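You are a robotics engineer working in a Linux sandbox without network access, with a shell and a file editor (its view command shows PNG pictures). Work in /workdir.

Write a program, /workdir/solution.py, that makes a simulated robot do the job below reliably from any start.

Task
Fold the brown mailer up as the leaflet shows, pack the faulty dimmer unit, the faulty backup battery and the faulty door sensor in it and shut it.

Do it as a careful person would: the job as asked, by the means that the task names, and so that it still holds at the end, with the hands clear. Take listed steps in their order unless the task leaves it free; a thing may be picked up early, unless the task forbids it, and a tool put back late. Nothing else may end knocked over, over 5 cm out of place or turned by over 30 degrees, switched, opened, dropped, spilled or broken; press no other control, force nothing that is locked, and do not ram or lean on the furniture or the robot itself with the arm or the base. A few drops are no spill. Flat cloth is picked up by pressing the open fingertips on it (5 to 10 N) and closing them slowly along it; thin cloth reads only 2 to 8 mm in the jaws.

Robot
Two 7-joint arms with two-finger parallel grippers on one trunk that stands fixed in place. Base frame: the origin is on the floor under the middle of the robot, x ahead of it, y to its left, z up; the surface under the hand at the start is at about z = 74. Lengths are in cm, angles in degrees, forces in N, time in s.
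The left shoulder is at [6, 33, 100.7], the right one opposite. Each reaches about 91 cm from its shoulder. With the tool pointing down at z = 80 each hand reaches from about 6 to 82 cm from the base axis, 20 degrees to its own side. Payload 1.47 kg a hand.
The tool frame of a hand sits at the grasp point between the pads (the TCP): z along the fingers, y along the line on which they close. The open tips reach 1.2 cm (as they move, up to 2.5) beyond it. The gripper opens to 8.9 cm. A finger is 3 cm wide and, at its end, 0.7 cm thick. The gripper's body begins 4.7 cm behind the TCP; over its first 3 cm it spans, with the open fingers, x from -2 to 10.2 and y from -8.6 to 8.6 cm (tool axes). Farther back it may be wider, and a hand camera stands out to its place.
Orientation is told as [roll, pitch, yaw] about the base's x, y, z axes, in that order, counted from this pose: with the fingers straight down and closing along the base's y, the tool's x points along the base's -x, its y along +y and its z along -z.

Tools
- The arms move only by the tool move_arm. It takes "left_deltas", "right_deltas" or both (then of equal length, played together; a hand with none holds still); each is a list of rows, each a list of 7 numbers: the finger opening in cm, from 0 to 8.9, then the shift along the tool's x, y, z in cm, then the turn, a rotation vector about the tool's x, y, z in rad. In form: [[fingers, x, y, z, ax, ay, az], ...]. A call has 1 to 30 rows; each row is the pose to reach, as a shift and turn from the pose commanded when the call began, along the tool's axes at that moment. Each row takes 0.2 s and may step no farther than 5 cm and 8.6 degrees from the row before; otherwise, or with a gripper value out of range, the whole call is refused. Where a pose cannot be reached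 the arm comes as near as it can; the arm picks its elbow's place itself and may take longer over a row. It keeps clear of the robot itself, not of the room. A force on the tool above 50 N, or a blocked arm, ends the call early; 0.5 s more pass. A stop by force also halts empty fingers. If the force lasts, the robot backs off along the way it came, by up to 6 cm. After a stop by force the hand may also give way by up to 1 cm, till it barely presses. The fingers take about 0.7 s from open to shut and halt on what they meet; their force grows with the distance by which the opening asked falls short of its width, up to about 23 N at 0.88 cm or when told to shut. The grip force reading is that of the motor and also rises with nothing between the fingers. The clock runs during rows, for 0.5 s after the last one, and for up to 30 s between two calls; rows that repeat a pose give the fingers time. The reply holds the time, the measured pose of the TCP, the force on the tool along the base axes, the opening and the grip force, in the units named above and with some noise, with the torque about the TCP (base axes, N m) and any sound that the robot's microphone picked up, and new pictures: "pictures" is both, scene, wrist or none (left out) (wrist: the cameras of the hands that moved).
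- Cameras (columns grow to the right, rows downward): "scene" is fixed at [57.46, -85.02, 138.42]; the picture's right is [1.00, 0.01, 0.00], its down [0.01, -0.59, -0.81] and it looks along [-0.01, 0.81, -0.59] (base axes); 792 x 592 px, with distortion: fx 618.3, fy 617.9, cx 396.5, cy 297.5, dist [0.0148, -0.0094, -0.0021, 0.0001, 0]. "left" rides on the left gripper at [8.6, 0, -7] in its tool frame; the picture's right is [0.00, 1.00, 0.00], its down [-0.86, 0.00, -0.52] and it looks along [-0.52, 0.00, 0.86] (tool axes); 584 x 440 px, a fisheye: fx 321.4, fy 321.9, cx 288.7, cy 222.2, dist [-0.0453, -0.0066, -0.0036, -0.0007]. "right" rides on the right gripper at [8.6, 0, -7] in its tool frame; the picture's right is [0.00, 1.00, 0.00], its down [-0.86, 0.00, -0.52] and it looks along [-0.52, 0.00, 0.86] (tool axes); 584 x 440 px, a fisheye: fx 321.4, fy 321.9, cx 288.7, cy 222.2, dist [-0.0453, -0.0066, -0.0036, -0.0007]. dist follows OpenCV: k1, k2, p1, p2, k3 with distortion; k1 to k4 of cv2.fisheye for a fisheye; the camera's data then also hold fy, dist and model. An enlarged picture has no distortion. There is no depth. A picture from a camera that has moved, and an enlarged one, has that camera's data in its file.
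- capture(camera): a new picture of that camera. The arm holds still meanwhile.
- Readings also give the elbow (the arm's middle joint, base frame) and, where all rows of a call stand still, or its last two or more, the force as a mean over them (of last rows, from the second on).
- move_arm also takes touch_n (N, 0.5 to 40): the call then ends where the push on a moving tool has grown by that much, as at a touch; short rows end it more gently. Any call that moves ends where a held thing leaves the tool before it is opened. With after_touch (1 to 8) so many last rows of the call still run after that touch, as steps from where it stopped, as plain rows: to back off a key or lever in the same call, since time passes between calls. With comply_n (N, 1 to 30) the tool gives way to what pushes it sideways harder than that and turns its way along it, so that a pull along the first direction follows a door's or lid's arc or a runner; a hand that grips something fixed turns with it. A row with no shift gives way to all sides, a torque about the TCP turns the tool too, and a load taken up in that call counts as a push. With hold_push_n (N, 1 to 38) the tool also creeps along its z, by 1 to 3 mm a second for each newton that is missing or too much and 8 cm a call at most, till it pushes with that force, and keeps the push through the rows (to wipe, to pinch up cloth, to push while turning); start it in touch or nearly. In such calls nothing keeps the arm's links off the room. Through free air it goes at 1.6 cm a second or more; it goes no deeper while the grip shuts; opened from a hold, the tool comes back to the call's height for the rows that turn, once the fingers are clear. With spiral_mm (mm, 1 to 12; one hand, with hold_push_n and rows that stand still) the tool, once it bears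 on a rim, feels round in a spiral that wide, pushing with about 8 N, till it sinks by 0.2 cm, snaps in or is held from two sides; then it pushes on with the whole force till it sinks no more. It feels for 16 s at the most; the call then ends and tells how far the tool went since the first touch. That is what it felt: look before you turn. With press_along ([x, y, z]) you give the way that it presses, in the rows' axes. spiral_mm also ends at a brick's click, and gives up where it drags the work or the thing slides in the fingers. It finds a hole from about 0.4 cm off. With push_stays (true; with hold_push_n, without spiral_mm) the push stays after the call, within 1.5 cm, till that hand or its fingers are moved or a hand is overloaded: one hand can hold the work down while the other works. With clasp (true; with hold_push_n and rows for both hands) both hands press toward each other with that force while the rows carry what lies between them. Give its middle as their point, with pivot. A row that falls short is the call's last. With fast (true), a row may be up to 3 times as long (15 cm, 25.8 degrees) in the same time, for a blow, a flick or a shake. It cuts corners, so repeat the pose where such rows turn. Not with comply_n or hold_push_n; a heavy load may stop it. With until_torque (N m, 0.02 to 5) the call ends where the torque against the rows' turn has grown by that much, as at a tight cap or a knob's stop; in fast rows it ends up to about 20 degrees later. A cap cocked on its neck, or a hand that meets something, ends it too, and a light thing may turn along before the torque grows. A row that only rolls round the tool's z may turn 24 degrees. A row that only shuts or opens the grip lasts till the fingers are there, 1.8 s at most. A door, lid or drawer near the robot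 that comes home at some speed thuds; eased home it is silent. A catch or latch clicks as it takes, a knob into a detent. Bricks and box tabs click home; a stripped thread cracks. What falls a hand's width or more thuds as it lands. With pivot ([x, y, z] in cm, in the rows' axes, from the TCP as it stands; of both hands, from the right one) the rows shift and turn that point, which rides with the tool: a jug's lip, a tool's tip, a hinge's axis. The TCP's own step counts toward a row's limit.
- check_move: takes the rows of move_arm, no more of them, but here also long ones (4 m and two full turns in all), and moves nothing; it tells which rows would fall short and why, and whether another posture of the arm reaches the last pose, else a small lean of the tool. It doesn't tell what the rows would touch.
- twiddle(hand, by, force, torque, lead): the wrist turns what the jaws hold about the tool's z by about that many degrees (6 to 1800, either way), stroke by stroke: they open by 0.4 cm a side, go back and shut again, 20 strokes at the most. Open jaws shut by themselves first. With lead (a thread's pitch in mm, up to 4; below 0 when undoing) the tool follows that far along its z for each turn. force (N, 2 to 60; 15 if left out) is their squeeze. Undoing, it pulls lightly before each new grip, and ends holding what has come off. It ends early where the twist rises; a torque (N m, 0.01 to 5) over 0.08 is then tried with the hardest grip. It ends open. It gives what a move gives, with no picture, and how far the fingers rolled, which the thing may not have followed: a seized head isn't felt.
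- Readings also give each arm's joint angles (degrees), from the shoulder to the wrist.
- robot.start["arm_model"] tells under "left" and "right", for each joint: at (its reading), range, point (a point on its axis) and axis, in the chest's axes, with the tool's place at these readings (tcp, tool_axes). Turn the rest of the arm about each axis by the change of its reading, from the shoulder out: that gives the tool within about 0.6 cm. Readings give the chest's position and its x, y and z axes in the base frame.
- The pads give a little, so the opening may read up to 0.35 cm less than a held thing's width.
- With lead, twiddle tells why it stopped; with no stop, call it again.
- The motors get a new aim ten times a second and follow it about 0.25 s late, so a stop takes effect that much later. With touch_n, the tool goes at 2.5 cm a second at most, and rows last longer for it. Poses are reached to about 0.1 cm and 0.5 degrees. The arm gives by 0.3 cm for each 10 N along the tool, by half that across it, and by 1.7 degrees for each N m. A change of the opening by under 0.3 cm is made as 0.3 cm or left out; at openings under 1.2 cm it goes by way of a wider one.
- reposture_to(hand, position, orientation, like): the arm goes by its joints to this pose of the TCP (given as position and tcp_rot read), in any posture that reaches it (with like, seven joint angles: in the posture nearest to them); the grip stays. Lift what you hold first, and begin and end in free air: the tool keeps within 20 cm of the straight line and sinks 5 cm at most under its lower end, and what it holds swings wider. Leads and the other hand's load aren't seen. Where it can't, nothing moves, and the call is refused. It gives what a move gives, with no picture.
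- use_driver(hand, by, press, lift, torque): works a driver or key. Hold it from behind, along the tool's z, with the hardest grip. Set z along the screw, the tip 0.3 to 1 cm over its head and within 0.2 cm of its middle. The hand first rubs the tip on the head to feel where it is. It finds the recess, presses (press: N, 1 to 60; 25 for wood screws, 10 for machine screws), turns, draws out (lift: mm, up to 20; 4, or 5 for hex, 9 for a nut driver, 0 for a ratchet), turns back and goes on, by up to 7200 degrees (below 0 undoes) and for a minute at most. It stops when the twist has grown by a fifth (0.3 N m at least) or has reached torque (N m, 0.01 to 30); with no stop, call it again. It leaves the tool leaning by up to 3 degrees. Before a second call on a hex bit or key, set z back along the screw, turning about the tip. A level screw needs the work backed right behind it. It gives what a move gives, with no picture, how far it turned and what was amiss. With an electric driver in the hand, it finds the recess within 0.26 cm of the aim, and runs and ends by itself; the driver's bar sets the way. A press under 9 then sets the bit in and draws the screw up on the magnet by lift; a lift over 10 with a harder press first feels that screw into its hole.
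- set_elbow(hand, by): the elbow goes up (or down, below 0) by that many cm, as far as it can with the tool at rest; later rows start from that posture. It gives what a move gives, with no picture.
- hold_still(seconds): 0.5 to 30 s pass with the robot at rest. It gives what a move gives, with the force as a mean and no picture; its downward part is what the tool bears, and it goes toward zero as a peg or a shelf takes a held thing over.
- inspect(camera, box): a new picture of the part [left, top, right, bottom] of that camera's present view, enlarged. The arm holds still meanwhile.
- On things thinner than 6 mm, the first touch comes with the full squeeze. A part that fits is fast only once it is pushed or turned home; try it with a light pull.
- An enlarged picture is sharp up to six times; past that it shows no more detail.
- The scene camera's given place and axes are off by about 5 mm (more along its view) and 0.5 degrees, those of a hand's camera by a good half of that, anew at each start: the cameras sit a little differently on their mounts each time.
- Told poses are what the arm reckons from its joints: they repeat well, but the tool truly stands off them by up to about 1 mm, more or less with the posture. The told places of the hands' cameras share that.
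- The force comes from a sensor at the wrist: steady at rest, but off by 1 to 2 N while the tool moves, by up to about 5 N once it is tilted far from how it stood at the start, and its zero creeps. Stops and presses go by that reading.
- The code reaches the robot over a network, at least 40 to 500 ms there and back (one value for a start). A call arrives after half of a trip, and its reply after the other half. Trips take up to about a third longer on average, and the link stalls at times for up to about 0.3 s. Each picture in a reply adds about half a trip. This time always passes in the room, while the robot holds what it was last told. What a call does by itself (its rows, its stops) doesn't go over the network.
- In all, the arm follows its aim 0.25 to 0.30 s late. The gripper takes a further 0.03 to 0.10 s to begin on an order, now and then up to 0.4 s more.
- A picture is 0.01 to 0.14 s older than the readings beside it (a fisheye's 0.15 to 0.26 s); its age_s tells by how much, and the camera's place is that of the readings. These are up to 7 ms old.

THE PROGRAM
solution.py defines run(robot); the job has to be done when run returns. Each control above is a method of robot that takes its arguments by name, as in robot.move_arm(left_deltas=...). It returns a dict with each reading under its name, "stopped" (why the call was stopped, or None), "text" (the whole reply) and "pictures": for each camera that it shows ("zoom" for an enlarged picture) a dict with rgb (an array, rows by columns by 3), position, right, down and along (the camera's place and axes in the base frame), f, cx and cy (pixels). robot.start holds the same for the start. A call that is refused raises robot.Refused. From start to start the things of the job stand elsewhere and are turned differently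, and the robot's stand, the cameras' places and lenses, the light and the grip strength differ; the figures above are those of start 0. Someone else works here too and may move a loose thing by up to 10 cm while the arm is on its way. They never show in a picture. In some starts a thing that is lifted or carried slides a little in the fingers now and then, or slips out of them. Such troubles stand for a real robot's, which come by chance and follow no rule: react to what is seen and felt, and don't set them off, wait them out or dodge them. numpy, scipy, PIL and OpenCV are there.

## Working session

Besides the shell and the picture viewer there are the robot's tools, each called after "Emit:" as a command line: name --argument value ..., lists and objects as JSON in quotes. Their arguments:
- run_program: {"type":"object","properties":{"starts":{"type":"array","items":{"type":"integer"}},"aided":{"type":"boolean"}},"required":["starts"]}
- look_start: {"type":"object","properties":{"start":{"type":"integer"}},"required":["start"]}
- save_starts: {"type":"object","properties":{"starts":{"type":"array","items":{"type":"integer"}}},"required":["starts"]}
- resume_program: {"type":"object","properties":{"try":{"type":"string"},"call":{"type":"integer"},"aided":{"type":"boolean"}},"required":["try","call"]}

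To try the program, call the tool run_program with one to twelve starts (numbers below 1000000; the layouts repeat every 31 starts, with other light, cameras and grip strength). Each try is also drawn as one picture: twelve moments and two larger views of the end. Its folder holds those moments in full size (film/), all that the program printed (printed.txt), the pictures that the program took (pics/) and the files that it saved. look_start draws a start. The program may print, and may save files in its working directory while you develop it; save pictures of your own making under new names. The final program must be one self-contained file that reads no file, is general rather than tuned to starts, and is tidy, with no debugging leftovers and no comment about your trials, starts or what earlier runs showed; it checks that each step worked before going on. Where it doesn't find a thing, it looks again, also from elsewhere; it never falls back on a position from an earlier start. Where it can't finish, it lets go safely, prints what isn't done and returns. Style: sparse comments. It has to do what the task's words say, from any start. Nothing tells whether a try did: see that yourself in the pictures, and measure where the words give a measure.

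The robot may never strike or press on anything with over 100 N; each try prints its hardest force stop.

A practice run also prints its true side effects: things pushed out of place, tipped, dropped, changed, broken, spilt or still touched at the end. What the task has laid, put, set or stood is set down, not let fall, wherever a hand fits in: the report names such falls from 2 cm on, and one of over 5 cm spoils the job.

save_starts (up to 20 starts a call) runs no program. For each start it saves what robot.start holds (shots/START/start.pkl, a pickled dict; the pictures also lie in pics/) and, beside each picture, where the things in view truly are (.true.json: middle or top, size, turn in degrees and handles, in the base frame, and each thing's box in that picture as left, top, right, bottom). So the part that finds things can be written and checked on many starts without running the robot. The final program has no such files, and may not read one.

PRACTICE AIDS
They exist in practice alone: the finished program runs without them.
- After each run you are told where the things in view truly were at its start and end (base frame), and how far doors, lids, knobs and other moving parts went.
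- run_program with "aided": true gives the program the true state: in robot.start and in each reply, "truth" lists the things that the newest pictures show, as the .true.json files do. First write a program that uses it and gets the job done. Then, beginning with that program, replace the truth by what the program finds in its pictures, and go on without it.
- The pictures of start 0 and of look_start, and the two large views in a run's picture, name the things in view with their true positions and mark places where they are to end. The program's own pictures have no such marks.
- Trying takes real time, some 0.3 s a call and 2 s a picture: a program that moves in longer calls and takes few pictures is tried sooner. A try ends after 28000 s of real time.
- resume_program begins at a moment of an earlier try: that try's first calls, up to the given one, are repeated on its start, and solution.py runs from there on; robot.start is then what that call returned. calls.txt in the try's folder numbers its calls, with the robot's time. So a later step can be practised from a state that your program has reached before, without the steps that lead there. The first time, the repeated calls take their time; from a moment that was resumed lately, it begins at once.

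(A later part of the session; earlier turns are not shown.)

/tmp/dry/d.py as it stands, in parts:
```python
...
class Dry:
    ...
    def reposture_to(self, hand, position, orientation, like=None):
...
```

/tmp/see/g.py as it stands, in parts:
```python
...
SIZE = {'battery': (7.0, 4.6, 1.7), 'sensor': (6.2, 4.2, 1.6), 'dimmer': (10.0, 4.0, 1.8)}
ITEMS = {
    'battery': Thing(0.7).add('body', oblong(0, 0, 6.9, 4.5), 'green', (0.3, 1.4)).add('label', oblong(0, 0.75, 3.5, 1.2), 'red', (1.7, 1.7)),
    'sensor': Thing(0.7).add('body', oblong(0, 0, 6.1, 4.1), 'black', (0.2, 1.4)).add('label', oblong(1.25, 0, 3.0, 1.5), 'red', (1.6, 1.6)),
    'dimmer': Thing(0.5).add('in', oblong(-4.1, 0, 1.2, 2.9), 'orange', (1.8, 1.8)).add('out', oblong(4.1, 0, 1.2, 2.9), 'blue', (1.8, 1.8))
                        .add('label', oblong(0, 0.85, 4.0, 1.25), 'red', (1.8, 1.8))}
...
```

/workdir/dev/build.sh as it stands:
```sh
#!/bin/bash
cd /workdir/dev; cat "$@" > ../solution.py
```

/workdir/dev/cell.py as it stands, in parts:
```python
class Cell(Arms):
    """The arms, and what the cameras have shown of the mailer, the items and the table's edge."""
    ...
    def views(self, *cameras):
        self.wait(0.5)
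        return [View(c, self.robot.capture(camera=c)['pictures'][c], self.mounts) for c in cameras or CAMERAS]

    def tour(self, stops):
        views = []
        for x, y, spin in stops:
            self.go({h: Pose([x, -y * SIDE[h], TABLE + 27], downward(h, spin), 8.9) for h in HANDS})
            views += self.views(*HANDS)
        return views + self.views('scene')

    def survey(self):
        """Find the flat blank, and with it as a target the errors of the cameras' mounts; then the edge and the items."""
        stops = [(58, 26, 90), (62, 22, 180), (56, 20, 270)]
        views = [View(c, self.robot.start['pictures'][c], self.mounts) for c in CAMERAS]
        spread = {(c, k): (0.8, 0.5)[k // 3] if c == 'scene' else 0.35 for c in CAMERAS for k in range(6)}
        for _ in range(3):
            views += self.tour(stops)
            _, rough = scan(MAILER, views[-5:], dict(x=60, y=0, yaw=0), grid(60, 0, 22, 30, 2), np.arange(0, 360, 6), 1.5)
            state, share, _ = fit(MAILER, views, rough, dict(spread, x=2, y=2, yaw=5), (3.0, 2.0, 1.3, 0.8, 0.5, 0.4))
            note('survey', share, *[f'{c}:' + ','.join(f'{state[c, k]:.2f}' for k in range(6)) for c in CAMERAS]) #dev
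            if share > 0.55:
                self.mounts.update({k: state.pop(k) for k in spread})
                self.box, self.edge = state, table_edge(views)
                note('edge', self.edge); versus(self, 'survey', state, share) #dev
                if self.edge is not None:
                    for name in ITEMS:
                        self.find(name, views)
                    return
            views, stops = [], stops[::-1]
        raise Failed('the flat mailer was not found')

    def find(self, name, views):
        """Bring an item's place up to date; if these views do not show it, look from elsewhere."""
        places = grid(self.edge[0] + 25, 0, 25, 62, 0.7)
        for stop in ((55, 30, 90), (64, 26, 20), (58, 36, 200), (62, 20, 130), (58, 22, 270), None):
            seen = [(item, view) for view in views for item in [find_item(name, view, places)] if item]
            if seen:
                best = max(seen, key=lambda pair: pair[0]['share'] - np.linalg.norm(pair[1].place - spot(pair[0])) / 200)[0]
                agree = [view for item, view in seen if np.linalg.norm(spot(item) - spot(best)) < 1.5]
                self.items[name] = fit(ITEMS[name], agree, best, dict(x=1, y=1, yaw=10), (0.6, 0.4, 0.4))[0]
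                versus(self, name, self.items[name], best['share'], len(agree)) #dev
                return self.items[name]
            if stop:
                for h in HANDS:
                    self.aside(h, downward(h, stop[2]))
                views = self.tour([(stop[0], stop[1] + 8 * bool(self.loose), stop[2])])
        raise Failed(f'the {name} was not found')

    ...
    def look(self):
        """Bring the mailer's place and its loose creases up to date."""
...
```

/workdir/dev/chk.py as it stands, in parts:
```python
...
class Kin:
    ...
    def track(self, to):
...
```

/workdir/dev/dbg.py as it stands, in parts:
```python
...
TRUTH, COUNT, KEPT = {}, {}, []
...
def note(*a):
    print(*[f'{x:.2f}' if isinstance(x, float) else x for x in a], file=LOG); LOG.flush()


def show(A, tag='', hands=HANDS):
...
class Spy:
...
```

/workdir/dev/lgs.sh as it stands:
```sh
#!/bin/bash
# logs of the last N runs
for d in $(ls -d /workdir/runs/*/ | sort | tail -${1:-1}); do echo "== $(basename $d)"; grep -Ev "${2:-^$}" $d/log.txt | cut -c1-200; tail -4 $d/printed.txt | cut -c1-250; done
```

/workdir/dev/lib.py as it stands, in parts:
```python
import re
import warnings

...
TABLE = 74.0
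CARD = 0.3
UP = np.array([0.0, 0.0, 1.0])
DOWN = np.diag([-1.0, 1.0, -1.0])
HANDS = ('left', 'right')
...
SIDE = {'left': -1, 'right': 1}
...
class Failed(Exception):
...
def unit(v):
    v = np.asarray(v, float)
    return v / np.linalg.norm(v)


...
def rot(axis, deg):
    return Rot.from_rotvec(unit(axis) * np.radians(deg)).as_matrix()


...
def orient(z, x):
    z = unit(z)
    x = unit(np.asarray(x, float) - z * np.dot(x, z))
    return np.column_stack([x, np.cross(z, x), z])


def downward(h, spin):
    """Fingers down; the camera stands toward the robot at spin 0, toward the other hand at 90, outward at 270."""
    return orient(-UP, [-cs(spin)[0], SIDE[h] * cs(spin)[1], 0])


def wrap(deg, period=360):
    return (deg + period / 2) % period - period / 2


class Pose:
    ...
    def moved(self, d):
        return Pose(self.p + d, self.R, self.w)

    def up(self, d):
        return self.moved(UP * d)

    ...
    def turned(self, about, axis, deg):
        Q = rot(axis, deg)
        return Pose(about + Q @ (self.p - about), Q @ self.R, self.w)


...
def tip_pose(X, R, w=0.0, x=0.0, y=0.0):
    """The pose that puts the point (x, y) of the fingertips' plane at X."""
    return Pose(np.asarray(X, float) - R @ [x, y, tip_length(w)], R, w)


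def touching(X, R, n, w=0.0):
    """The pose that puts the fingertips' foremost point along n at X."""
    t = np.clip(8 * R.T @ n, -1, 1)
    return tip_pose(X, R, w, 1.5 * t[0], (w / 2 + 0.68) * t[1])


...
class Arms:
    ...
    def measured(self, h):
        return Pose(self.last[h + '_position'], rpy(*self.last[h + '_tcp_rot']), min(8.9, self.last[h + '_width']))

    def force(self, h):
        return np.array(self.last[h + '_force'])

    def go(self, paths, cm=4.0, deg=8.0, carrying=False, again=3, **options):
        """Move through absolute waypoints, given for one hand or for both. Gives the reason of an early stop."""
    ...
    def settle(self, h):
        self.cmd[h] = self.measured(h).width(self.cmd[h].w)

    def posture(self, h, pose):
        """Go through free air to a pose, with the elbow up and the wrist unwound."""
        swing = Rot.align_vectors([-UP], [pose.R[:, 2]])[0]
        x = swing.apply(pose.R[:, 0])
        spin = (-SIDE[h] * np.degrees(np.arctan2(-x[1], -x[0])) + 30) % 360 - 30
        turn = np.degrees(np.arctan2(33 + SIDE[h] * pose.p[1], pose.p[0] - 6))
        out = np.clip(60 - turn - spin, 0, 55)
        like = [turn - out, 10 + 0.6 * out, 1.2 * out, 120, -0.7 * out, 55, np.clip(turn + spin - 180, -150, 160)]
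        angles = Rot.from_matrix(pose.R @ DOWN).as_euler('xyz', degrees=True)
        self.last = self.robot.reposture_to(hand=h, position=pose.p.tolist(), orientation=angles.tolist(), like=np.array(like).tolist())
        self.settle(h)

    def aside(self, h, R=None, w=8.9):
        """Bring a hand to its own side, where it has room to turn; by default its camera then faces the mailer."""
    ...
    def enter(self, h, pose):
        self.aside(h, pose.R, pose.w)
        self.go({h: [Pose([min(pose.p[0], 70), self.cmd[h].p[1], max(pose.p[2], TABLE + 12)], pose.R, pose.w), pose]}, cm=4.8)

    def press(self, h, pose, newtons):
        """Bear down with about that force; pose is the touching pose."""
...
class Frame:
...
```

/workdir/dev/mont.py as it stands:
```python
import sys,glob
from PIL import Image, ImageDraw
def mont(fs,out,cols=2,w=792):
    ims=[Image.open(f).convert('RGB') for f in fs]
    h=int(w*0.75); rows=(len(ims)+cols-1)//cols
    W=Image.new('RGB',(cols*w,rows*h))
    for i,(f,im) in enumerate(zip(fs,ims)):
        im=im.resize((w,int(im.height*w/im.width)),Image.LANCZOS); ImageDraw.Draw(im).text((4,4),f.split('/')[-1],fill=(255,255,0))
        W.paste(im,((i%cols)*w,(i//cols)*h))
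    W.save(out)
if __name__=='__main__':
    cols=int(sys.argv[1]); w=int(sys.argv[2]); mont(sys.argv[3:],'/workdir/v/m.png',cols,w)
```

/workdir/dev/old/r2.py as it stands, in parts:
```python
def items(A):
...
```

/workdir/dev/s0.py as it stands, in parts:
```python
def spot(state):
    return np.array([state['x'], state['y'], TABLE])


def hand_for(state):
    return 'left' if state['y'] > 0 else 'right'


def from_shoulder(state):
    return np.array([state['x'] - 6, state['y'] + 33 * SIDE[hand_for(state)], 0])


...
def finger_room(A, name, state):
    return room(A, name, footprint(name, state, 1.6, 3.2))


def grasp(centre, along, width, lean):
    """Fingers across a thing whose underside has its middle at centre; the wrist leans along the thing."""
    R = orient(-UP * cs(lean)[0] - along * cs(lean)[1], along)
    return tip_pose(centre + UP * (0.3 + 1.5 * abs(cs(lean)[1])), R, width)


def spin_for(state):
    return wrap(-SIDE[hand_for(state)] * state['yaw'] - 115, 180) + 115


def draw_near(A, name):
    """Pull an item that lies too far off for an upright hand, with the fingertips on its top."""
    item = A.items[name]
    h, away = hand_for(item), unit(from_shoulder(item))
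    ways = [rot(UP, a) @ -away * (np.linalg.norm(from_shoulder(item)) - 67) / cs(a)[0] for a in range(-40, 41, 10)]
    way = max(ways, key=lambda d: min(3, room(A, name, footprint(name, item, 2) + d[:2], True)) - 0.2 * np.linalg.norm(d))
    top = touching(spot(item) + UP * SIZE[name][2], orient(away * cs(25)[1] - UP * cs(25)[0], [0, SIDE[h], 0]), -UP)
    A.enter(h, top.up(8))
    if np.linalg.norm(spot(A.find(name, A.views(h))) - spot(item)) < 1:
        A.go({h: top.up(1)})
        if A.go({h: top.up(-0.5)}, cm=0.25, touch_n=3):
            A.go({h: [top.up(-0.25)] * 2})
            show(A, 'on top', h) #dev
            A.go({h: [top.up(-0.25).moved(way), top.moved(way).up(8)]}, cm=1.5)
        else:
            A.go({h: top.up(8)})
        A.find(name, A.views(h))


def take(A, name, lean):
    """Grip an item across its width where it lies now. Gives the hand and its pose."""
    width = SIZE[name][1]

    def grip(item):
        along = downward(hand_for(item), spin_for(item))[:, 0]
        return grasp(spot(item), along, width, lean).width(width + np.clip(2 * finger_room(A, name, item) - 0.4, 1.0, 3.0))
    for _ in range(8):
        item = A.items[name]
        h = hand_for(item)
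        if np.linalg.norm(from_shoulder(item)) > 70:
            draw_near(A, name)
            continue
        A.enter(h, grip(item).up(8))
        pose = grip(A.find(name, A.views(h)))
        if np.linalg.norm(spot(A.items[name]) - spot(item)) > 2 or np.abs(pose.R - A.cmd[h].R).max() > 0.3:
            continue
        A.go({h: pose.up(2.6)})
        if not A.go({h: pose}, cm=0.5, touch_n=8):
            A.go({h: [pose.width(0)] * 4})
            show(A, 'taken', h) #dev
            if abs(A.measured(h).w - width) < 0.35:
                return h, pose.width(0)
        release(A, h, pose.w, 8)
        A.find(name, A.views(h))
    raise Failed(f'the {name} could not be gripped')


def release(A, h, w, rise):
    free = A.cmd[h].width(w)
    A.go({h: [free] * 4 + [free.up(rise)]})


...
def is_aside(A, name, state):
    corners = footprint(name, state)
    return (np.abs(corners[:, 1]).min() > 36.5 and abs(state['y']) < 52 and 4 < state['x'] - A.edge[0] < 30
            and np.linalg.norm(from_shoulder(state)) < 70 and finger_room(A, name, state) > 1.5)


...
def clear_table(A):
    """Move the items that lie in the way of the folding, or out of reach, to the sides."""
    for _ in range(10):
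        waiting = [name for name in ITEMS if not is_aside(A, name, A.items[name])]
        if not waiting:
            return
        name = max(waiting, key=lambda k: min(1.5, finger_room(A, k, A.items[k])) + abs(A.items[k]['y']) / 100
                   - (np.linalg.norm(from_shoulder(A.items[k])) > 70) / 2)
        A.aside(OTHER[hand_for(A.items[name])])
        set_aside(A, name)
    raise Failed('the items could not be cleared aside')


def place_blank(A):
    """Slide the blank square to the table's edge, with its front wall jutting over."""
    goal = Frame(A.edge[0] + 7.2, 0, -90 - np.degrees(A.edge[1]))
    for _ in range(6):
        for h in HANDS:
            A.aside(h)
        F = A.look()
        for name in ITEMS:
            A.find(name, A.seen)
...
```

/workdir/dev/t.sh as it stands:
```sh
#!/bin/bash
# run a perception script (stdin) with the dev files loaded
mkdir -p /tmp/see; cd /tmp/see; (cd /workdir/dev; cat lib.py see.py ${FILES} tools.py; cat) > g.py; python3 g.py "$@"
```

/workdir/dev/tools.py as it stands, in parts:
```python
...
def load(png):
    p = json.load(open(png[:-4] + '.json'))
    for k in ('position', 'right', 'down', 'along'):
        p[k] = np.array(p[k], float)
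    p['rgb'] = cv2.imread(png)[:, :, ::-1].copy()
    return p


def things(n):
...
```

```bash
cd /workdir; cat dev/old/e1.py dev/old/e2.py | head -60; cut -c1-200 runs/003_start21/log.txt runs/003_start21/printed.txt 2>/dev/null | head -30; sed -n 83,90p runs/042_start0/calls.txt; python3 - <<'E'
import pickle
for n in range(31):
    s=pickle.load(open(f'/workdir/shots/{n}/start.pkl','rb'))
    print(n, s['left_position'], [round(a) for a in s['left_joint angles']], s['right_position'], [round(a) for a in s['right_joint angles']], round(s['left_tcp_rot'][2]), round(s['right_tcp_rot'][2]))
E
```

```text
def run(robot):
    A = Arms(robot)
    # start 13: scene camera on the left side
    A.go(left=Pose([60, 22, 100], rpy(0, 0, 0), 0), right=Pose([62, -35, 85], rpy(0, 0, 0), 0)); show(A)
    print(A.last['text'])
    A.go(right=Pose([55, -35, 78], rpy(0, 0, 0), 0)); show(A)
    A.go(right=Pose([55, -35, 74], rpy(0, 0, 0), 0), cm=0.2, touch_n=3); show(A, 'closed')
    print(A.last['text'])
    A.go(right=A.cmd['right'].but(d=(0, 0, 0.0))); show(A)
    for w in (2, 4, 6, 8.9):
        A.go(right=[Pose([55, -35, 77.5], rpy(0, 0, 0), A.cmd['right'].w), Pose([55, -35, 77.5], rpy(0, 0, 0), w)]); show(A)
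        A.go(right=Pose([55, -35, 74], rpy(0, 0, 0), w), cm=0.15, touch_n=3); show(A, f'w{w}')
    A.go(right=Pose([55, -35, 95], rpy(0, 0, 0), 8.9))
    def shot():
        r = robot.inspect(camera='scene', box=[250, 0, 650, 300])
    A.go(left=Pose([52, 22, 92], rpy(0, 0, 0), 0), pictures='both'); show(A)
    shot()
    A.go(left=Pose([52, 22, 92], rpy(0, 0, 90), 0), pictures='both'); show(A)
    shot()
    A.go(left=Pose([52, 22, 92], rpy(0, 0, 90), 4.5), pictures='both'); show(A)
    shot()
    A.go(left=Pose([52, 22, 92], rpy(0, 0, 90), 8.9), pictures='both'); show(A)
    shot()
    print(A.last['text'])

def run(robot):
    A = Arms(robot)
    p = robot.start['pictures']['scene']
    # hand square to the scene camera
    P = np.array([52, 0, 96.])
    a = P - p['position']; a /= np.linalg.norm(a)
    A.go(left=Pose([30, 55, 100], rpy(0, 0, 40), 0), right=Pose(P, rpy(0, 0, 0), 0)); show(A)
    R1 = rot([1, 0, 0], -30) @ rpy(0, 0, 0)
    A.go(right=Pose(P, R1, 0)); show(A); note(A.last['text'])
    zoom_at(A, P - R1[:, 2] * 8, 14)
    R2 = rot([1, 0, 0], -30) @ rpy(0, 0, -90)
    for w in (0, 4.5, 8.9):
        A.go(right=Pose(P, R2, w)); A.go(right=Pose(P, R2, w)); show(A); note(A.last['right_tcp_rot'])
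        zoom_at(A, P - R2[:, 2] * 6, 11)
        zoom_at(A, P - R2[:, 2] * 1, 5)
    R3 = rot([1, 0, 0], -30) @ rpy(0, 0, -180)
    A.go(right=Pose(P, R3, 0)); show(A); note(A.last['right_tcp_rot'])
    zoom_at(A, P - R3[:, 2] * 1, 5)
83 137.5 s capture
84 140.0 s move_arm
85 141.2 s move_arm
86 142.3 s move_arm
87 148.6 s move_arm
88 151.3 s move_arm
89 154.4 s move_arm
90 156.0 s reposture_to
0 [43.77, 15.17, 104.55] [40, -12, -13, 117, -3, 75, -152] [43.64, -23.05, 100.5] [93, -43, -60, 125, -37, 82, -133] 0 0
1 [60.07, 27.41, 97.56] [-30, 18, 41, 98, -12, 69, -166] [43.53, -15.81, 100.12] [83, -21, -52, 124, -17, 70, -141] 0 0
2 [54.11, 34.68, 103.95] [-101, -26, 84, 103, 26, 81, 158] [45.18, -9.84, 100.72] [30, -4, 0, 115, 0, 69, -149] 0 0
3 [45.87, 22.25, 99.24] [80, -24, -57, 124, -21, 70, -147] [44.16, -13.9, 102.55] [83, -17, -50, 118, -13, 73, -142] 0 0
4 [44.43, 23.16, 103.44] [72, -26, -48, 122, -20, 77, -148] [43.32, -16.31, 99.95] [83, -22, -52, 124, -18, 71, -140] 0 0
5 [42.52, 18.3, 101.93] [39, -17, -15, 125, -4, 71, -154] [43.55, -15.61, 99.05] [83, -20, -52, 125, -17, 68, -141] 0 0
6 [44.49, 12.7, 102.27] [52, -9, -23, 117, -4, 72, -149] [42.65, -25.96, 101.3] [89, -48, -57, 126, -39, 86, -134] 0 0
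7 [32.9, 62.65, 106.86] [-56, -15, 7, 116, 2, 79, 130] [42.4, -18.67, 105.38] [82, -29, -48, 119, -22, 81, -139] 0 0
8 [49.64, 19.8, 97.33] [109, -31, -80, 117, -32, 72, -138] [41.56, -20.35, 104.89] [80, -32, -47, 122, -24, 82, -138] 0 0
9 [43.03, 16.96, 104.32] [40, -15, -14, 120, -4, 75, -153] [53.12, -24.07, 98.37] [-71, 22, 91, 112, -23, 70, -152] 0 0
10 [39.89, 23.49, 106.98] [36, -26, -16, 124, -7, 81, -157] [45.02, -10.74, 105.06] [29, -6, 1, 110, 0, 76, -150] 0 0
11 [45.15, 26.41, 104.17] [71, -28, -50, 120, -21, 79, -151] [44.19, -13.78, 102.57] [83, -16, -51, 118, -13, 74, -142] 0 0
12 [42.07, 32.91, 102.03] [62, -38, -48, 129, -28, 80, -154] [45.37, -8.96, 99.15] [27, -2, 4, 116, 0, 67, -149] 0 0
13 [40.76, 21.95, 103.08] [38, -23, -17, 128, -7, 74, -156] [45.17, -10.13, 98.91] [26, -4, 4, 118, 0, 66, -150] 0 0
14 [38.59, 25.53, 106.85] [35, -30, -16, 127, -8, 82, -159] [45.04, -10.52, 99.61] [26, -5, 4, 117, 0, 67, -150] 0 0
15 [40.82, 21.66, 102.6] [38, -23, -17, 129, -7, 74, -156] [57.32, -25.76, 98.26] [-59, 37, 86, 102, -38, 78, -145] 0 0
16 [38.36, 25.93, 107.37] [82, -49, -44, 124, -32, 94, -134] [45.73, -7.18, 101.94] [28, -1, 5, 109, 0, 72, -147] 0 0
17 [38.12, 26.21, 108.21] [59, -37, -33, 124, -19, 88, -148] [49.58, -8.88, 98.76] [8, 5, 22, 108, -2, 67, -150] 0 0
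18 [40.3, 22.76, 104.88] [37, -25, -16, 126, -7, 78, -157] [42.31, -18.79, 100.99] [81, -28, -50, 126, -22, 74, -139] 0 0
19 [41.26, 20.97, 104.09] [38, -22, -16, 125, -6, 76, -156] [44.23, -13.59, 99.99] [53, -10, -24, 121, -4, 68, -150] 0 0
20 [37.09, 12.71, 107.98] [61, -23, -22, 119, -9, 82, -138] [42.14, -19.13, 102.06] [81, -29, -49, 125, -22, 76, -139] 0 0
21 [43.65, 15.3, 104.34] [40, -13, -14, 117, -3, 75, -152] [43.98, -14.44, 102.13] [83, -18, -51, 119, -14, 73, -142] 0 0
22 [42.05, 19.21, 104.21] [39, -19, -15, 123, -5, 75, -154] [43.78, -15.07, 99.86] [83, -19, -52, 123, -16, 70, -141] 0 0
23 [47.11, 29.74, 100.11] [76, -29, -61, 123, -26, 74, -154] [43.85, -14.73, 105.24] [83, -19, -50, 115, -14, 78, -142] 0 0
24 [42.6, 18.14, 105.6] [39, -17, -15, 119, -4, 77, -154] [42.66, -17.93, 99.99] [82, -26, -51, 126, -21, 72, -139] 0 0
25 [34.31, 61.36, 99.09] [-42, -14, -3, 128, -1, 66, 136] [50.99, -22.99, 97.36] [9, -2, 4, 118, 0, 64, -168] 0 0
26 [45.51, 20.83, 103.46] [73, -20, -48, 119, -16, 76, -149] [43.23, -16.54, 99.38] [83, -22, -52, 126, -19, 70, -140] 0 0
27 [38.39, 7.73, 107.9] [40, -13, -2, 112, 0, 81, -142] [47.63, -23.18, 98.09] [78, -18, -60, 123, -17, 67, -153] 0 0
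28 [44.42, 13.09, 102.79] [49, -9, -20, 116, -3, 72, -150] [45.85, -32.72, 98.45] [75, -36, -62, 127, -32, 75, -152] 0 0
29 [38.35, 25.96, 107.86] [34, -30, -16, 125, -8, 84, -159] [37.71, -10.59, 107.68] [49, -18, -11, 117, -4, 81, -142] 0 0
30 [43.84, 14.74, 105.56] [40, -12, -13, 115, -3, 77, -152] [43.49, -15.75, 106.24] [86, -22, -51, 114, -17, 81, -140] 0 0
```

View /workdir/runs/042_start0/film.png

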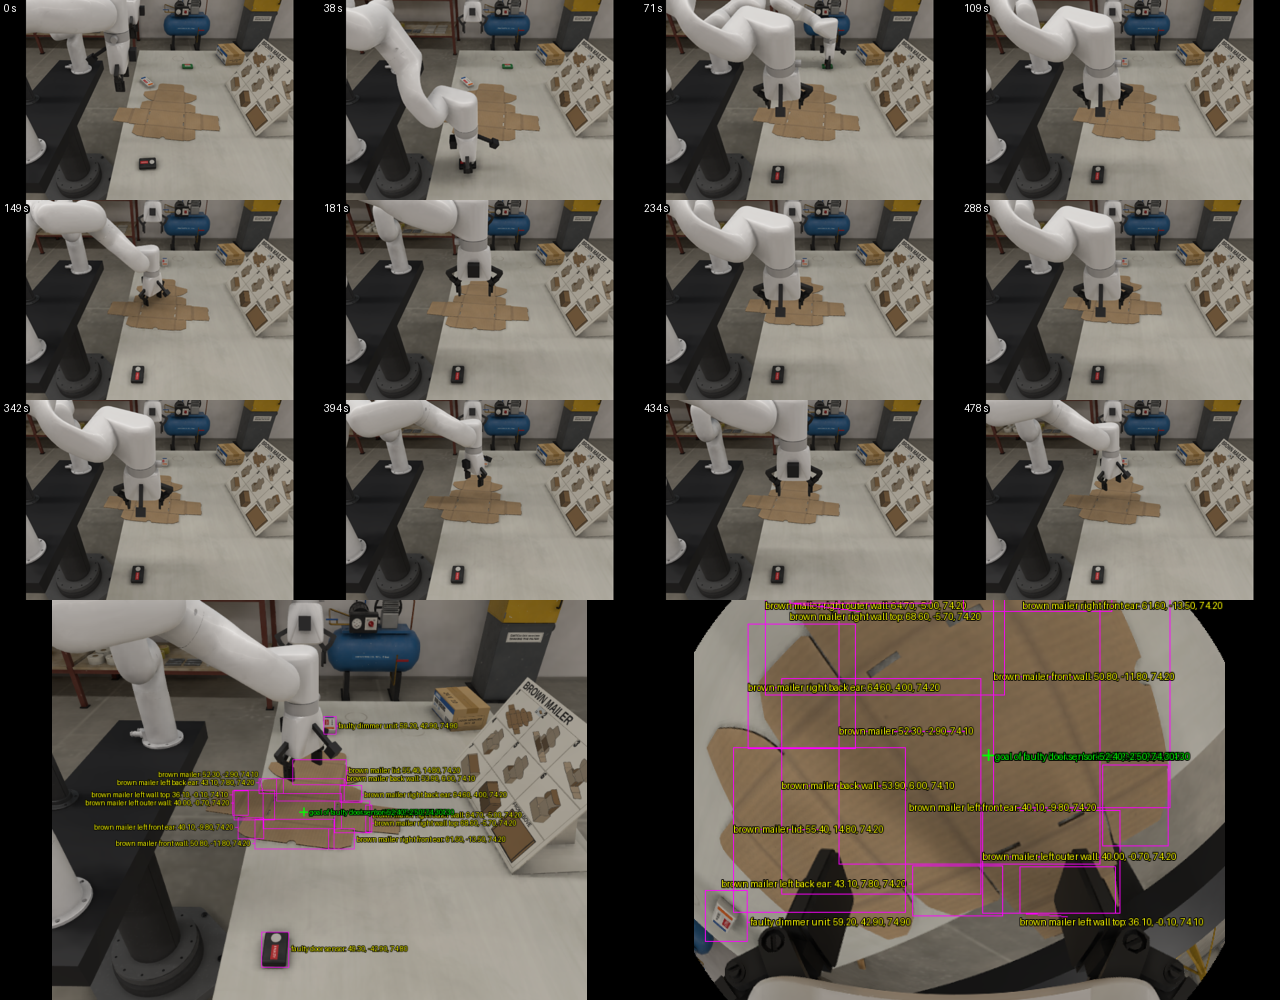

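```bash
cd /workdir; cat > dev/x1.py <<'E'


def run(robot):
    A = Cell(Spy(robot))
    h = 'right'
    A.aside('left', downward('left', 90))
    A.aside(h, downward(h, 180))
    def at():
        A.robot.capture(camera=h)
        return Frame(TRUTH['x'], TRUTH['y'], TRUTH['yaw'])
    sign = 1
    for tag, w, R, N, cm in (
            ('open 4N', 8.9, downward(h, 180), 4, 1), ('open 12N slow', 8.9, downward(h, 180), 12, 0.3), ('open 25N', 8.9, downward(h, 180), 25, 1),
            ('shut 10N', 0, downward(h, 180), 10, 1), ('w4 10N', 4, downward(h, 180), 10, 1),
            ('open lean y15', 8.9, rot([0, 1, 0], -15) @ downward(h, 180), 10, 1),
            ('shut lean x15', 0, rot([1, 0, 0], 15) @ downward(h, 180), 10, 1)):
        for where in ('card', 'table'):
            F = at()
            X = F.at(0, 3, CARD) if where == 'card' else np.array([62, -40, TABLE])
            pose = touching(X, R, -UP, w)
            A.go({h: [A.cmd[h].up(3), pose.up(5)]})
            A.go({h: pose.up(1)})
            A.go({h: [pose.up(-N / 24)] * 3}, cm=0.5)
            f0 = A.force(h)
            sign = -sign if where == 'card' else sign
            A.go({h: A.cmd[h].moved([0, 4 * sign, 0])}, cm=cm)
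            f1 = A.force(h)
            A.go({h: A.cmd[h].up(5)})
            f2 = A.force(h)
            G = at()
            note(tag, where, 'F0', (f0 - f2).round(1), 'F1', (f1 - f2).round(1), 'moved', (G.o - F.o).round(1)[:2], round(G.yaw - F.yaw))
E
dev/build.sh lib.py see.py dbg.py cell.py s0.py x1.py
```

```text
(no output)
```

Emit:
run_program --starts '[0]' --aided true

```text
start 0: the program ran to its end; ended at 146 s after 102 calls; force stops 0; side effects: none; picture: runs/043_start0/film.png
truly, at the start (base frame, cm): brown mailer middle [59.4, -13.0, 74.1], turned -7.0 degrees; faulty dimmer unit middle [48.8, 17.3, 74.9], turned 123.0 degrees; brown mailer inside top [59.5, -12.6, 74.3], turned -7.0 degrees; faulty backup battery middle [74.1, 37.5, 74.8], turned 1.0 degrees; faulty door sensor middle [52.5, -38.4, 74.8], turned -176.0 degrees; brown mailer left front ear middle [47.5, -20.5, 74.1], turned to -0.0 degrees (shut 90.0, open 0.0); brown mailer left outer wall middle [47.0, -11.4, 74.1], turned to -0.0 degrees (shut 90.0, open 0.0); brown mailer left wall top middle [43.1, -10.9, 74.1], turned to -0.0 degrees (shut 90.0, open 0.0); brown mailer left inner wall middle [39.2, -10.4, 74.1], turned to -0.0 degrees (shut 90.0, open 0.0); brown mailer front wall middle [58.3, -21.9, 74.1], turned to 0.0 degrees (shut 90.0, open 0.0); brown mailer left lid wing middle [51.3, 6.1, 74.1], turned to 0.0 degrees (shut 90.0, open 0.0); brown mailer left back ear middle [49.7, -2.8, 74.1], turned to 0.0 degrees (shut 90.0, open 0.0); brown mailer tuck flap middle [62.7, 13.3, 74.1], turned to -0.0 degrees (shut 90.0, open 0.0); brown mailer back wall middle [60.6, -4.0, 74.1], turned to -0.0 degrees (shut 90.0, open 0.0); brown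 mailer lid middle [61.7, 4.8, 74.1], turned to -0.0 degrees (shut 90.0, open 0.0); brown mailer right front ear middle [69.1, -23.2, 74.1], turned to -0.0 degrees (shut 90.0, open 0.0)
truly, at the end (base frame, cm): brown mailer middle [60.1, -13.3, 74.1], turned -7.0 degrees; faulty dimmer unit middle [48.8, 17.3, 74.9], turned 123.0 degrees; brown mailer inside top [60.2, -12.9, 74.3], turned -7.0 degrees; faulty backup battery middle [74.1, 37.5, 74.8], turned 1.0 degrees; faulty door sensor middle [52.5, -38.4, 74.8], turned -176.0 degrees; brown mailer front wall middle [59.1, -22.2, 74.2], turned to 0.1 degrees (shut 90.0, open 0.0); brown mailer right front ear middle [69.9, -23.4, 74.2], turned to 0.0 degrees (shut 90.0, open 0.0); brown mailer left front ear middle [48.3, -20.9, 74.2], turned to 0.0 degrees (shut 90.0, open 0.0); brown mailer right outer wall middle [72.6, -14.7, 74.2], turned to 0.0 degrees (shut 90.0, open 0.0); brown mailer right wall top middle [76.5, -15.2, 74.2], turned to 0.0 degrees (shut 90.0, open 0.0); brown mailer tuck flap middle [63.2, 13.0, 74.2], turned to 0.0 degrees (shut 90.0, open 0.0); brown mailer right inner wall middle [80.4, -15.6, 74.2], turned to 0.0 degrees (shut 90.0, open 0.0); brown mailer left outer wall middle [47.7, -11.8, 74.2], turned to 0.0 degrees (shut 90.0, open 0.0); brown mailer left lid wing middle [51.9, 5.7, 74.2], turned to 0.1 degrees (shut 90.0, open 0.0); brown mailer left wall top middle [43.8, -11.4, 74.2], turned to 0.0 degrees (shut 90.0, open 0.0); brown mailer lid middle [62.2, 4.6, 74.2], turned to -0.0 degrees (shut 90.0, open 0.0)
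truly, parts that move: brown mailer left front ear turns from 90 (shut) to 0 (open) degrees: -0 at the start, -0 to -0 on the way, 0 at the end; brown mailer left outer wall turns from 90 (shut) to 0 (open) degrees: -0 at the start, -0 to 0.1 on the way, 0 at the end; brown mailer left wall top turns from 90 (shut) to 0 (open) degrees: -0 at the start, -0 to -0 on the way, 0 at the end; brown mailer left inner wall turns from 90 (shut) to 0 (open) degrees: -0 at the start, -0 to -0 on the way, -0 at the end; brown mailer front wall turns from 90 (shut) to 0 (open) degrees: 0 at the start, 0 to 0.1 on the way, 0.1 at the end; brown mailer left lid wing turns from 90 (shut) to 0 (open) degrees: 0 at the start, 0 to 0.1 on the way, 0.1 at the end; brown mailer left back ear turns from 90 (shut) to 0 (open) degrees: 0 at the start, 0 to 0.2 on the way, 0.2 at the end; brown mailer tuck flap turns from 90 (shut) to 0 (open) degrees: -0 at the start, -0 to -0 on the way, 0 at the end
```

```bash
cd /workdir; dev/lgs.sh 1
```

```text
== 043_start0
open 4N card F0 [-0.4  0.3  2.3] F1 [0.3 1.2 2.6] moved [ 0.1 -1. ] 0
open 4N table F0 [-0.8  0.2  2.5] F1 [0.1 1.8 2.8] moved [0. 0.] 0
open 12N slow card F0 [-2.5 -0.9  5.8] F1 [-1.5 -3.1  8.7] moved [0.1 2.5] 0
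open 12N slow table F0 [-4.   0.8  8.2] F1 [ 0.4 -3.6  6.3] moved [0. 0.] 0
open 25N card F0 [-5.4 -2.8 14.5] F1 [ 0.3  4.7 11.3] moved [ 0.2 -2.4] 0
open 25N table F0 [-11.1   0.7  19.1] F1 [-4.5  5.5 15.4] moved [0. 0.] 0
shut 10N card F0 [-2.2  0.1  6.3] F1 [-1.1 -3.4  8.1] moved [0.1 1.4] 0
shut 10N table F0 [-2.7  0.7  5.3] F1 [-0.4 -4.2  6.9] moved [0. 0.] 0
w4 10N card F0 [0.  0.1 3.9] F1 [-0.2  3.2  6. ] moved [ 0.1 -1. ] 0
w4 10N table F0 [-2.3  0.2  5.8] F1 [-0.3  3.2  6.4] moved [0. 0.] 0
open lean y15 card F0 [-1.5 -0.5  4.4] F1 [-0.6 -2.4  6.2] moved [0.  2.1] 0
open lean y15 table F0 [-2.7  0.4  5.7] F1 [ 0.4 -3.2  5. ] moved [0. 0.] 0
shut lean x15 card F0 [-0.8 -0.5  3.9] F1 [0.4 2.1 4. ] moved [ 0.1 -1.9] 0
shut lean x15 table F0 [-1.6  0.2  4.6] F1 [0.3 3.  5.1] moved [0. 0.] 0
```

```bash
cd /workdir
mkdir -p /tmp/dry; cd /tmp/dry; (cd /workdir/dev; cat lib.py see.py dbg.py; sed '/^EDGE/,$d' chk.py; cat <<'E'
s=pickle.load(open('/workdir/shots/0/start.pkl','rb'))
for radial,tang in ((0,0),(5,0),(10,0),(15,0),(20,0),(25,0),(30,0),(0,25),(10,25),(14,27),(-10,0),(0,10),(0,17)):
    K=Kin(s['arm_model']['left']); K.q=np.radians([0,10,0,120,0,55,-60.])
    z=-unit([-np.tan(np.radians(radial)),np.tan(np.radians(tang)),1])
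    R=orient(z,[0,-1,0])
    for d in np.arange(50,95,0.25):
        p=tip_pose([6+d,33,74.5],R,4)
        e=K.track(p)[0]; e=K.track(p)[0]
        if e>0.1: break
    print(radial,tang,d,np.degrees(K.q).round())
E
) > k.py; python3 k.py
```

```text
0 0 72.75 [ -0.  79.   1.  23.  -1.  78. -90.]
5 0 75.0 [ -0.  80.   2.  23.  -2.  72. -90.]
10 0 77.25 [ -0.  81.   2.  23.  -2.  66. -90.]
15 0 79.5 [ -0.  82.   0.  23.  -1.  60. -90.]
20 0 81.5 [ -0.  83.   0.  23.  -0.  54. -90.]
25 0 83.25 [ -0.  84.   1.  23.  -1.  48. -90.]
30 0 85.0 [ -0.  87.   0.  21.  -0.  42. -90.]
0 25 71.75 [-13.  82.  24.  23.   1.  80. -99.]
10 25 76.0 [ -13.   83.   28.   23.   -1.   70. -103.]
14 27 77.5 [ -14.   84.   29.   23.   -1.   66. -106.]
-10 0 68.0 [ -0.  78.   0.  23.  -0.  88. -90.]
0 10 72.5 [ -6.  80.  11.  23.  -0.  78. -93.]
0 17 72.25 [ -9.  80.  17.  23.   0.  79. -96.]
```

```bash
cd /workdir; python3 dev/mont.py 3 520 shots/{2,14,16,7,9,24}/pics/000_scene.png
```

```text
(no output)
```

View /workdir/v/m.png

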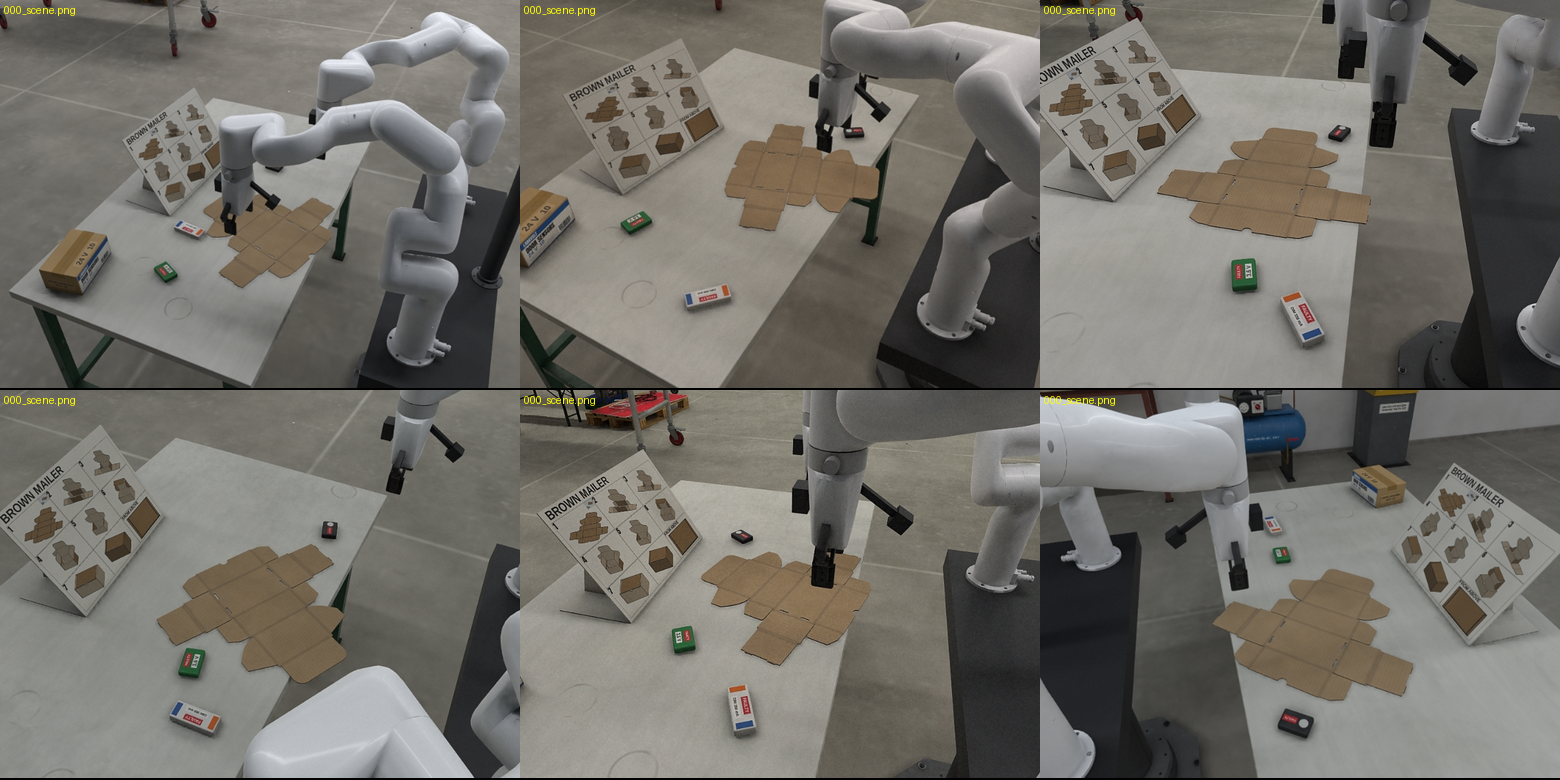

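```bash
cd /workdir; python3 - <<'E'
s=open('dev/s0.py').read()
a=s.index('def grasp('); b=s.index('def spin_for')
s=s[:a]+'''def grasp(centre, along, width, lean, sideways=0.0):
    """Fingers across a thing whose underside has its middle at centre; the wrist leans along the thing and sideways."""
    R = orient(-UP - along * np.tan(np.radians(lean)) - np.cross(UP, along) * np.tan(np.radians(sideways)), along)
    return tip_pose(centre + UP * (0.3 + np.abs(R[2, :2]) @ [1.5, width / 2 + 0.7]), R, width)


'''+s[b:]
a=s.index('def draw_near('); b=s.index('def release')
s=s[:a]+'''def take(A, name, lean):
    """Grip an item across its width where it lies now. Gives the hand and its pose."""
    width = SIZE[name][1]

    def grip(item):
        along, away = downward(hand_for(item), spin_for(item))[:, 0], from_shoulder(hand_for(item), spot(item))
        c, s = -unit(away) @ along, -unit(away) @ np.cross(UP, along)
        stretch = max(0, np.linalg.norm(away) - REACH) / 0.43 / (8 * c * c + s * s)
        pose = grasp(spot(item), along, width, np.clip(lean + 8 * c * stretch, -30, 30), np.clip(s * stretch, -14, 14))
        return pose.width(width + np.clip(2 * finger_room(A, name, item) - 0.4, 1.0, 3.0))
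    for _ in range(8):
        item = A.items[name]
        h = hand_for(item)
        A.enter(h, grip(item).up(8))
        pose = grip(A.find(name, A.views(h)))
        if np.linalg.norm(pose.up(8).p - A.cmd[h].p) > 2 or np.abs(pose.R - A.cmd[h].R).max() > 0.3:
            continue
        A.go({h: pose.up(2.6)})
        if not A.go({h: pose}, cm=0.5, touch_n=8):
            A.go({h: [pose.width(0)] * 4})
            show(A, 'taken', h) #dev
            if abs(A.measured(h).w - width) < 0.35:
                return h, pose.width(0)
        release(A, h, pose.w, 8)
        A.find(name, A.views(h))
    raise Failed(f'the {name} could not be gripped')


'''+s[b:]
s=s.replace('''def from_shoulder(state):
    return np.array([state['x'] - 6, state['y'] + 33 * SIDE[hand_for(state)], 0])
''','''def from_shoulder(h, point):
    return np.array([point[0] - 6, point[1] + 33 * SIDE[h], 0])


def in_reach(h, point):
    return np.linalg.norm(from_shoulder(h, point)) < REACH
''')
s=s.replace("and np.linalg.norm(from_shoulder(state)) < 70 and","and in_reach(hand_for(state), spot(state)) and")
s=s.replace('''abs(A.items[k]['y']) / 100
                   - (np.linalg.norm(from_shoulder(A.items[k])) > 70) / 2)''','''abs(A.items[k]['y']) / 100)''')
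a=s.index('def place_blank(')
s=s[:a]+'''def moved_blank(F, turn, centre):
    """The blank's frame after it is turned about its own middle, which is set at centre."""
    return Frame(*(centre - rot(UP, turn) @ F.V * 5)[:2], F.yaw + turn)


def plan_slide(F, goal):
    """Two inner corners of the outline in which fingertips cage the blank, and the frames to lead it through."""
    turn, best = wrap(goal.yaw - F.yaw), (-np.inf, None, None)
    if abs(turn) < 7 and 0.3 < (F.o - goal.o) @ goal.V < 4 and abs(F.o[1]) < 2:
        return {h: (14.7 * SIDE[h], 7.35) for h in HANDS}, [Frame(goal.o[0] - 0.35, F.o[1], goal.yaw)]
    for (u, v), s, inset, flip in itertools.product(((14.7, 7.35), (8.95, 24.2)), (1, -1), (0, 3.5, 7), (1, -1)):
        corners = dict(zip(HANDS[::flip], ((u * s, v), (-14.7 * s, -7.35))))

        def possible(G):
            at = {h: G.at(*corners[h], 0) for h in HANDS}
            return all(in_reach(h, at[h]) for h in HANDS) and unit(at['left'] - at['right'])[1] > 0.35
        steps = np.linspace(0, np.clip(turn, -100, 100), int(min(abs(turn), 100) / 4) + 2)
        way = list(itertools.takewhile(possible, [F] + [moved_blank(F, a, goal.at(0, 6.8 - inset, 0)) for a in steps]))
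        if len(way) > 1:
            last = moved_blank(way[-1], 0, goal.at(0, 6.8, 0))
            way += [last] * possible(last)
            merit = abs(way[-1].yaw - F.yaw) - inset - v / 10
            best = max(best, (merit, corners, way[1:]), key=lambda plan: plan[0])
    return best[1:]


def slide_blank(A, F, corners, way):
    stand = {}
    for h in HANDS:
        spin = wrap(-SIDE[h] * ((F.yaw + way[-1].yaw) / 2 + 90) - 170, 180) + 170 + SIDE[h] * (way[-1].yaw - F.yaw) / 2
        stand[h] = tip_pose(F.at(*corners[h], 0.04), downward(h, spin))
        A.aside(h, stand[h].R, 0)
    A.go({h: stand[h].up(12) for h in HANDS})
    G = A.look()
    if np.linalg.norm(G.o - F.o) > 1.5 or abs(G.yaw - F.yaw) > 5:
        return
    at = lambda h, H: stand[h].turned(F.o, UP, H.yaw - F.yaw).moved(H.o - F.o)
    A.go({h: at(h, G).up(2.2) for h in HANDS})
    if not A.go({h: at(h, G) for h in HANDS}, cm=0.4, touch_n=5):
        show(A, 'caged') #dev
        A.go({h: [at(h, H) for H in way] for h in HANDS}, cm=1.5)
        show(A, 'slid') #dev
    A.go({h: [A.cmd[h].up(1), A.cmd[h].up(12)] for h in HANDS})


def draw_blank(A, F):
    """Draw a blank whose corners are out of reach toward the robot, by a fingertip on its nearest panel."""
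    h = hand_for(A.box)
    pose = tip_pose(min((F.at(u, v, CARD) for u, v in ((0, 15), (0, -7), (12, 0), (-12, 0))), key=lambda p: p[0]), downward(h, 180))
    A.enter(h, pose.up(8))
    A.press(h, pose, 12)
    A.go({h: [A.cmd[h].moved([-8, 0, 0]), A.cmd[h].moved([-8, 0, 10])]}, cm=0.6)


def place_blank(A):
    """Slide the blank square to the table's edge, with its front wall jutting over."""
    goal = Frame(A.edge[0] + 7.2, 0, -90 - np.degrees(A.edge[1]))
    for _ in range(10):
        clear_table(A)
        for h in HANDS:
            A.aside(h)
        F = A.look()
        for name in ITEMS:
            A.find(name, A.seen, insist=False)
        if all(is_aside(A, name, A.items[name]) for name in ITEMS):
            if abs(wrap(goal.yaw - F.yaw)) < 1.5 and abs((F.o - goal.o) @ goal.V) < 0.35 and abs(F.o[1]) < 2.5:
                return
            corners, way = plan_slide(F, goal)
            note('slide', corners, way and [(G.o[:2].round(1), round(G.yaw)) for G in (way[0], way[-1])]) #dev
            slide_blank(A, F, corners, way) if way else draw_blank(A, F)
    raise Failed('the blank could not be laid at the edge')
'''
open('dev/s0.py','w').write(s)

s=open('dev/lib.py').read()
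s=s.replace("import re\n","import itertools\nimport re\n").replace("CARD = 0.3\n","CARD = 0.3\nREACH = 70.5\n")
s=s.replace('''        self.last = self.robot.reposture_to(hand=h, position=pose.p.tolist(), orientation=angles.tolist(), like=np.array(like).tolist())
        self.settle(h)
''','''        for shift in ((0, 0, 0), (0, -6 * SIDE[h], 5), (-8, -10 * SIDE[h], 10), (8, -12 * SIDE[h], 5)):
            try:
                self.last = self.robot.reposture_to(hand=h, position=(pose.p + shift).tolist(), orientation=angles.tolist(),
                                                    like=np.array(like).tolist())
            except self.robot.Refused:
                continue
            self.settle(h)
            return any(shift) and self.go({h: pose})
        raise Failed(f'the {h} arm finds no posture')
''')
open('dev/lib.py','w').write(s)

s=open('dev/cell.py').read()
s=s.replace('''        for _ in range(3):
            views += self.tour(stops)''','''        for h in HANDS:
            self.posture(h, Pose([52, -34 * SIDE[h], TABLE + 27], downward(h, 90), 8.9))
        for _ in range(3):
            views += self.tour(stops)''')
s=s.replace("def find(self, name, views):","def find(self, name, views, insist=True):")
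s=s.replace('''                return self.items[name]
            if stop:''','''            if seen or not insist:
                return self.items[name]
            if stop:''')
open('dev/cell.py','w').write(s)
E
FILES="dbg.py cell.py s0.py" dev/t.sh <<'E'
edges={7:50,12:45,13:45,18:45}
for n in range(31):
    b=things(n)['brown mailer']; F=Frame(b['centre'][0],b['centre'][1],b['yaw']); goal=Frame(edges.get(n,40)+7.2,0,-90)
    out=[]
    for k in range(6):
        if abs(wrap(goal.yaw-F.yaw))<1.5 and abs((F.o-goal.o)@goal.V)<0.4: break
        c,way=plan_slide(F,goal)
        if not way: out.append('NONE'); break
        out.append(f"{max(v for u,v in c.values()):.0f}:{way[-1].yaw-F.yaw:.0f}@{way[0].at(0,5,0)[0]-goal.o[0]+7.2:.0f}")
        F=way[-1]
    print(n,round(wrap(-90-b['yaw'])),out)
# any yaw at the farthest table
for e,x in ((50,68),(45,66),(40,66)):
  bad=[]
  for yaw in range(0,360,6):
    F=moved_blank(Frame(0,0,0),yaw,np.array([x,0,74.])); goal=Frame(e+7.2,0,-90)
    for k in range(8):
        if abs(wrap(goal.yaw-F.yaw))<1.5 and abs((F.o-goal.o)@goal.V)<0.4: break
        c,way=plan_slide(F,goal)
        if not way: k=9; break
        F=way[-1]
    bad.append(k)
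  print(e,x,bad)
E
```

```text
Traceback (most recent call last):
  File "/tmp/see/g.py", line 910, in <module>
    c,way=plan_slide(F,goal)
          ~~~~~~~~~~^^^^^^^^
  File "/tmp/see/g.py", line 803, in plan_slide
    way += [last] * possible(last)
           ~~~~~~~^~~~~~~~~~~~~~~~
TypeError: can't multiply sequence by non-int of type 'numpy.bool'
```

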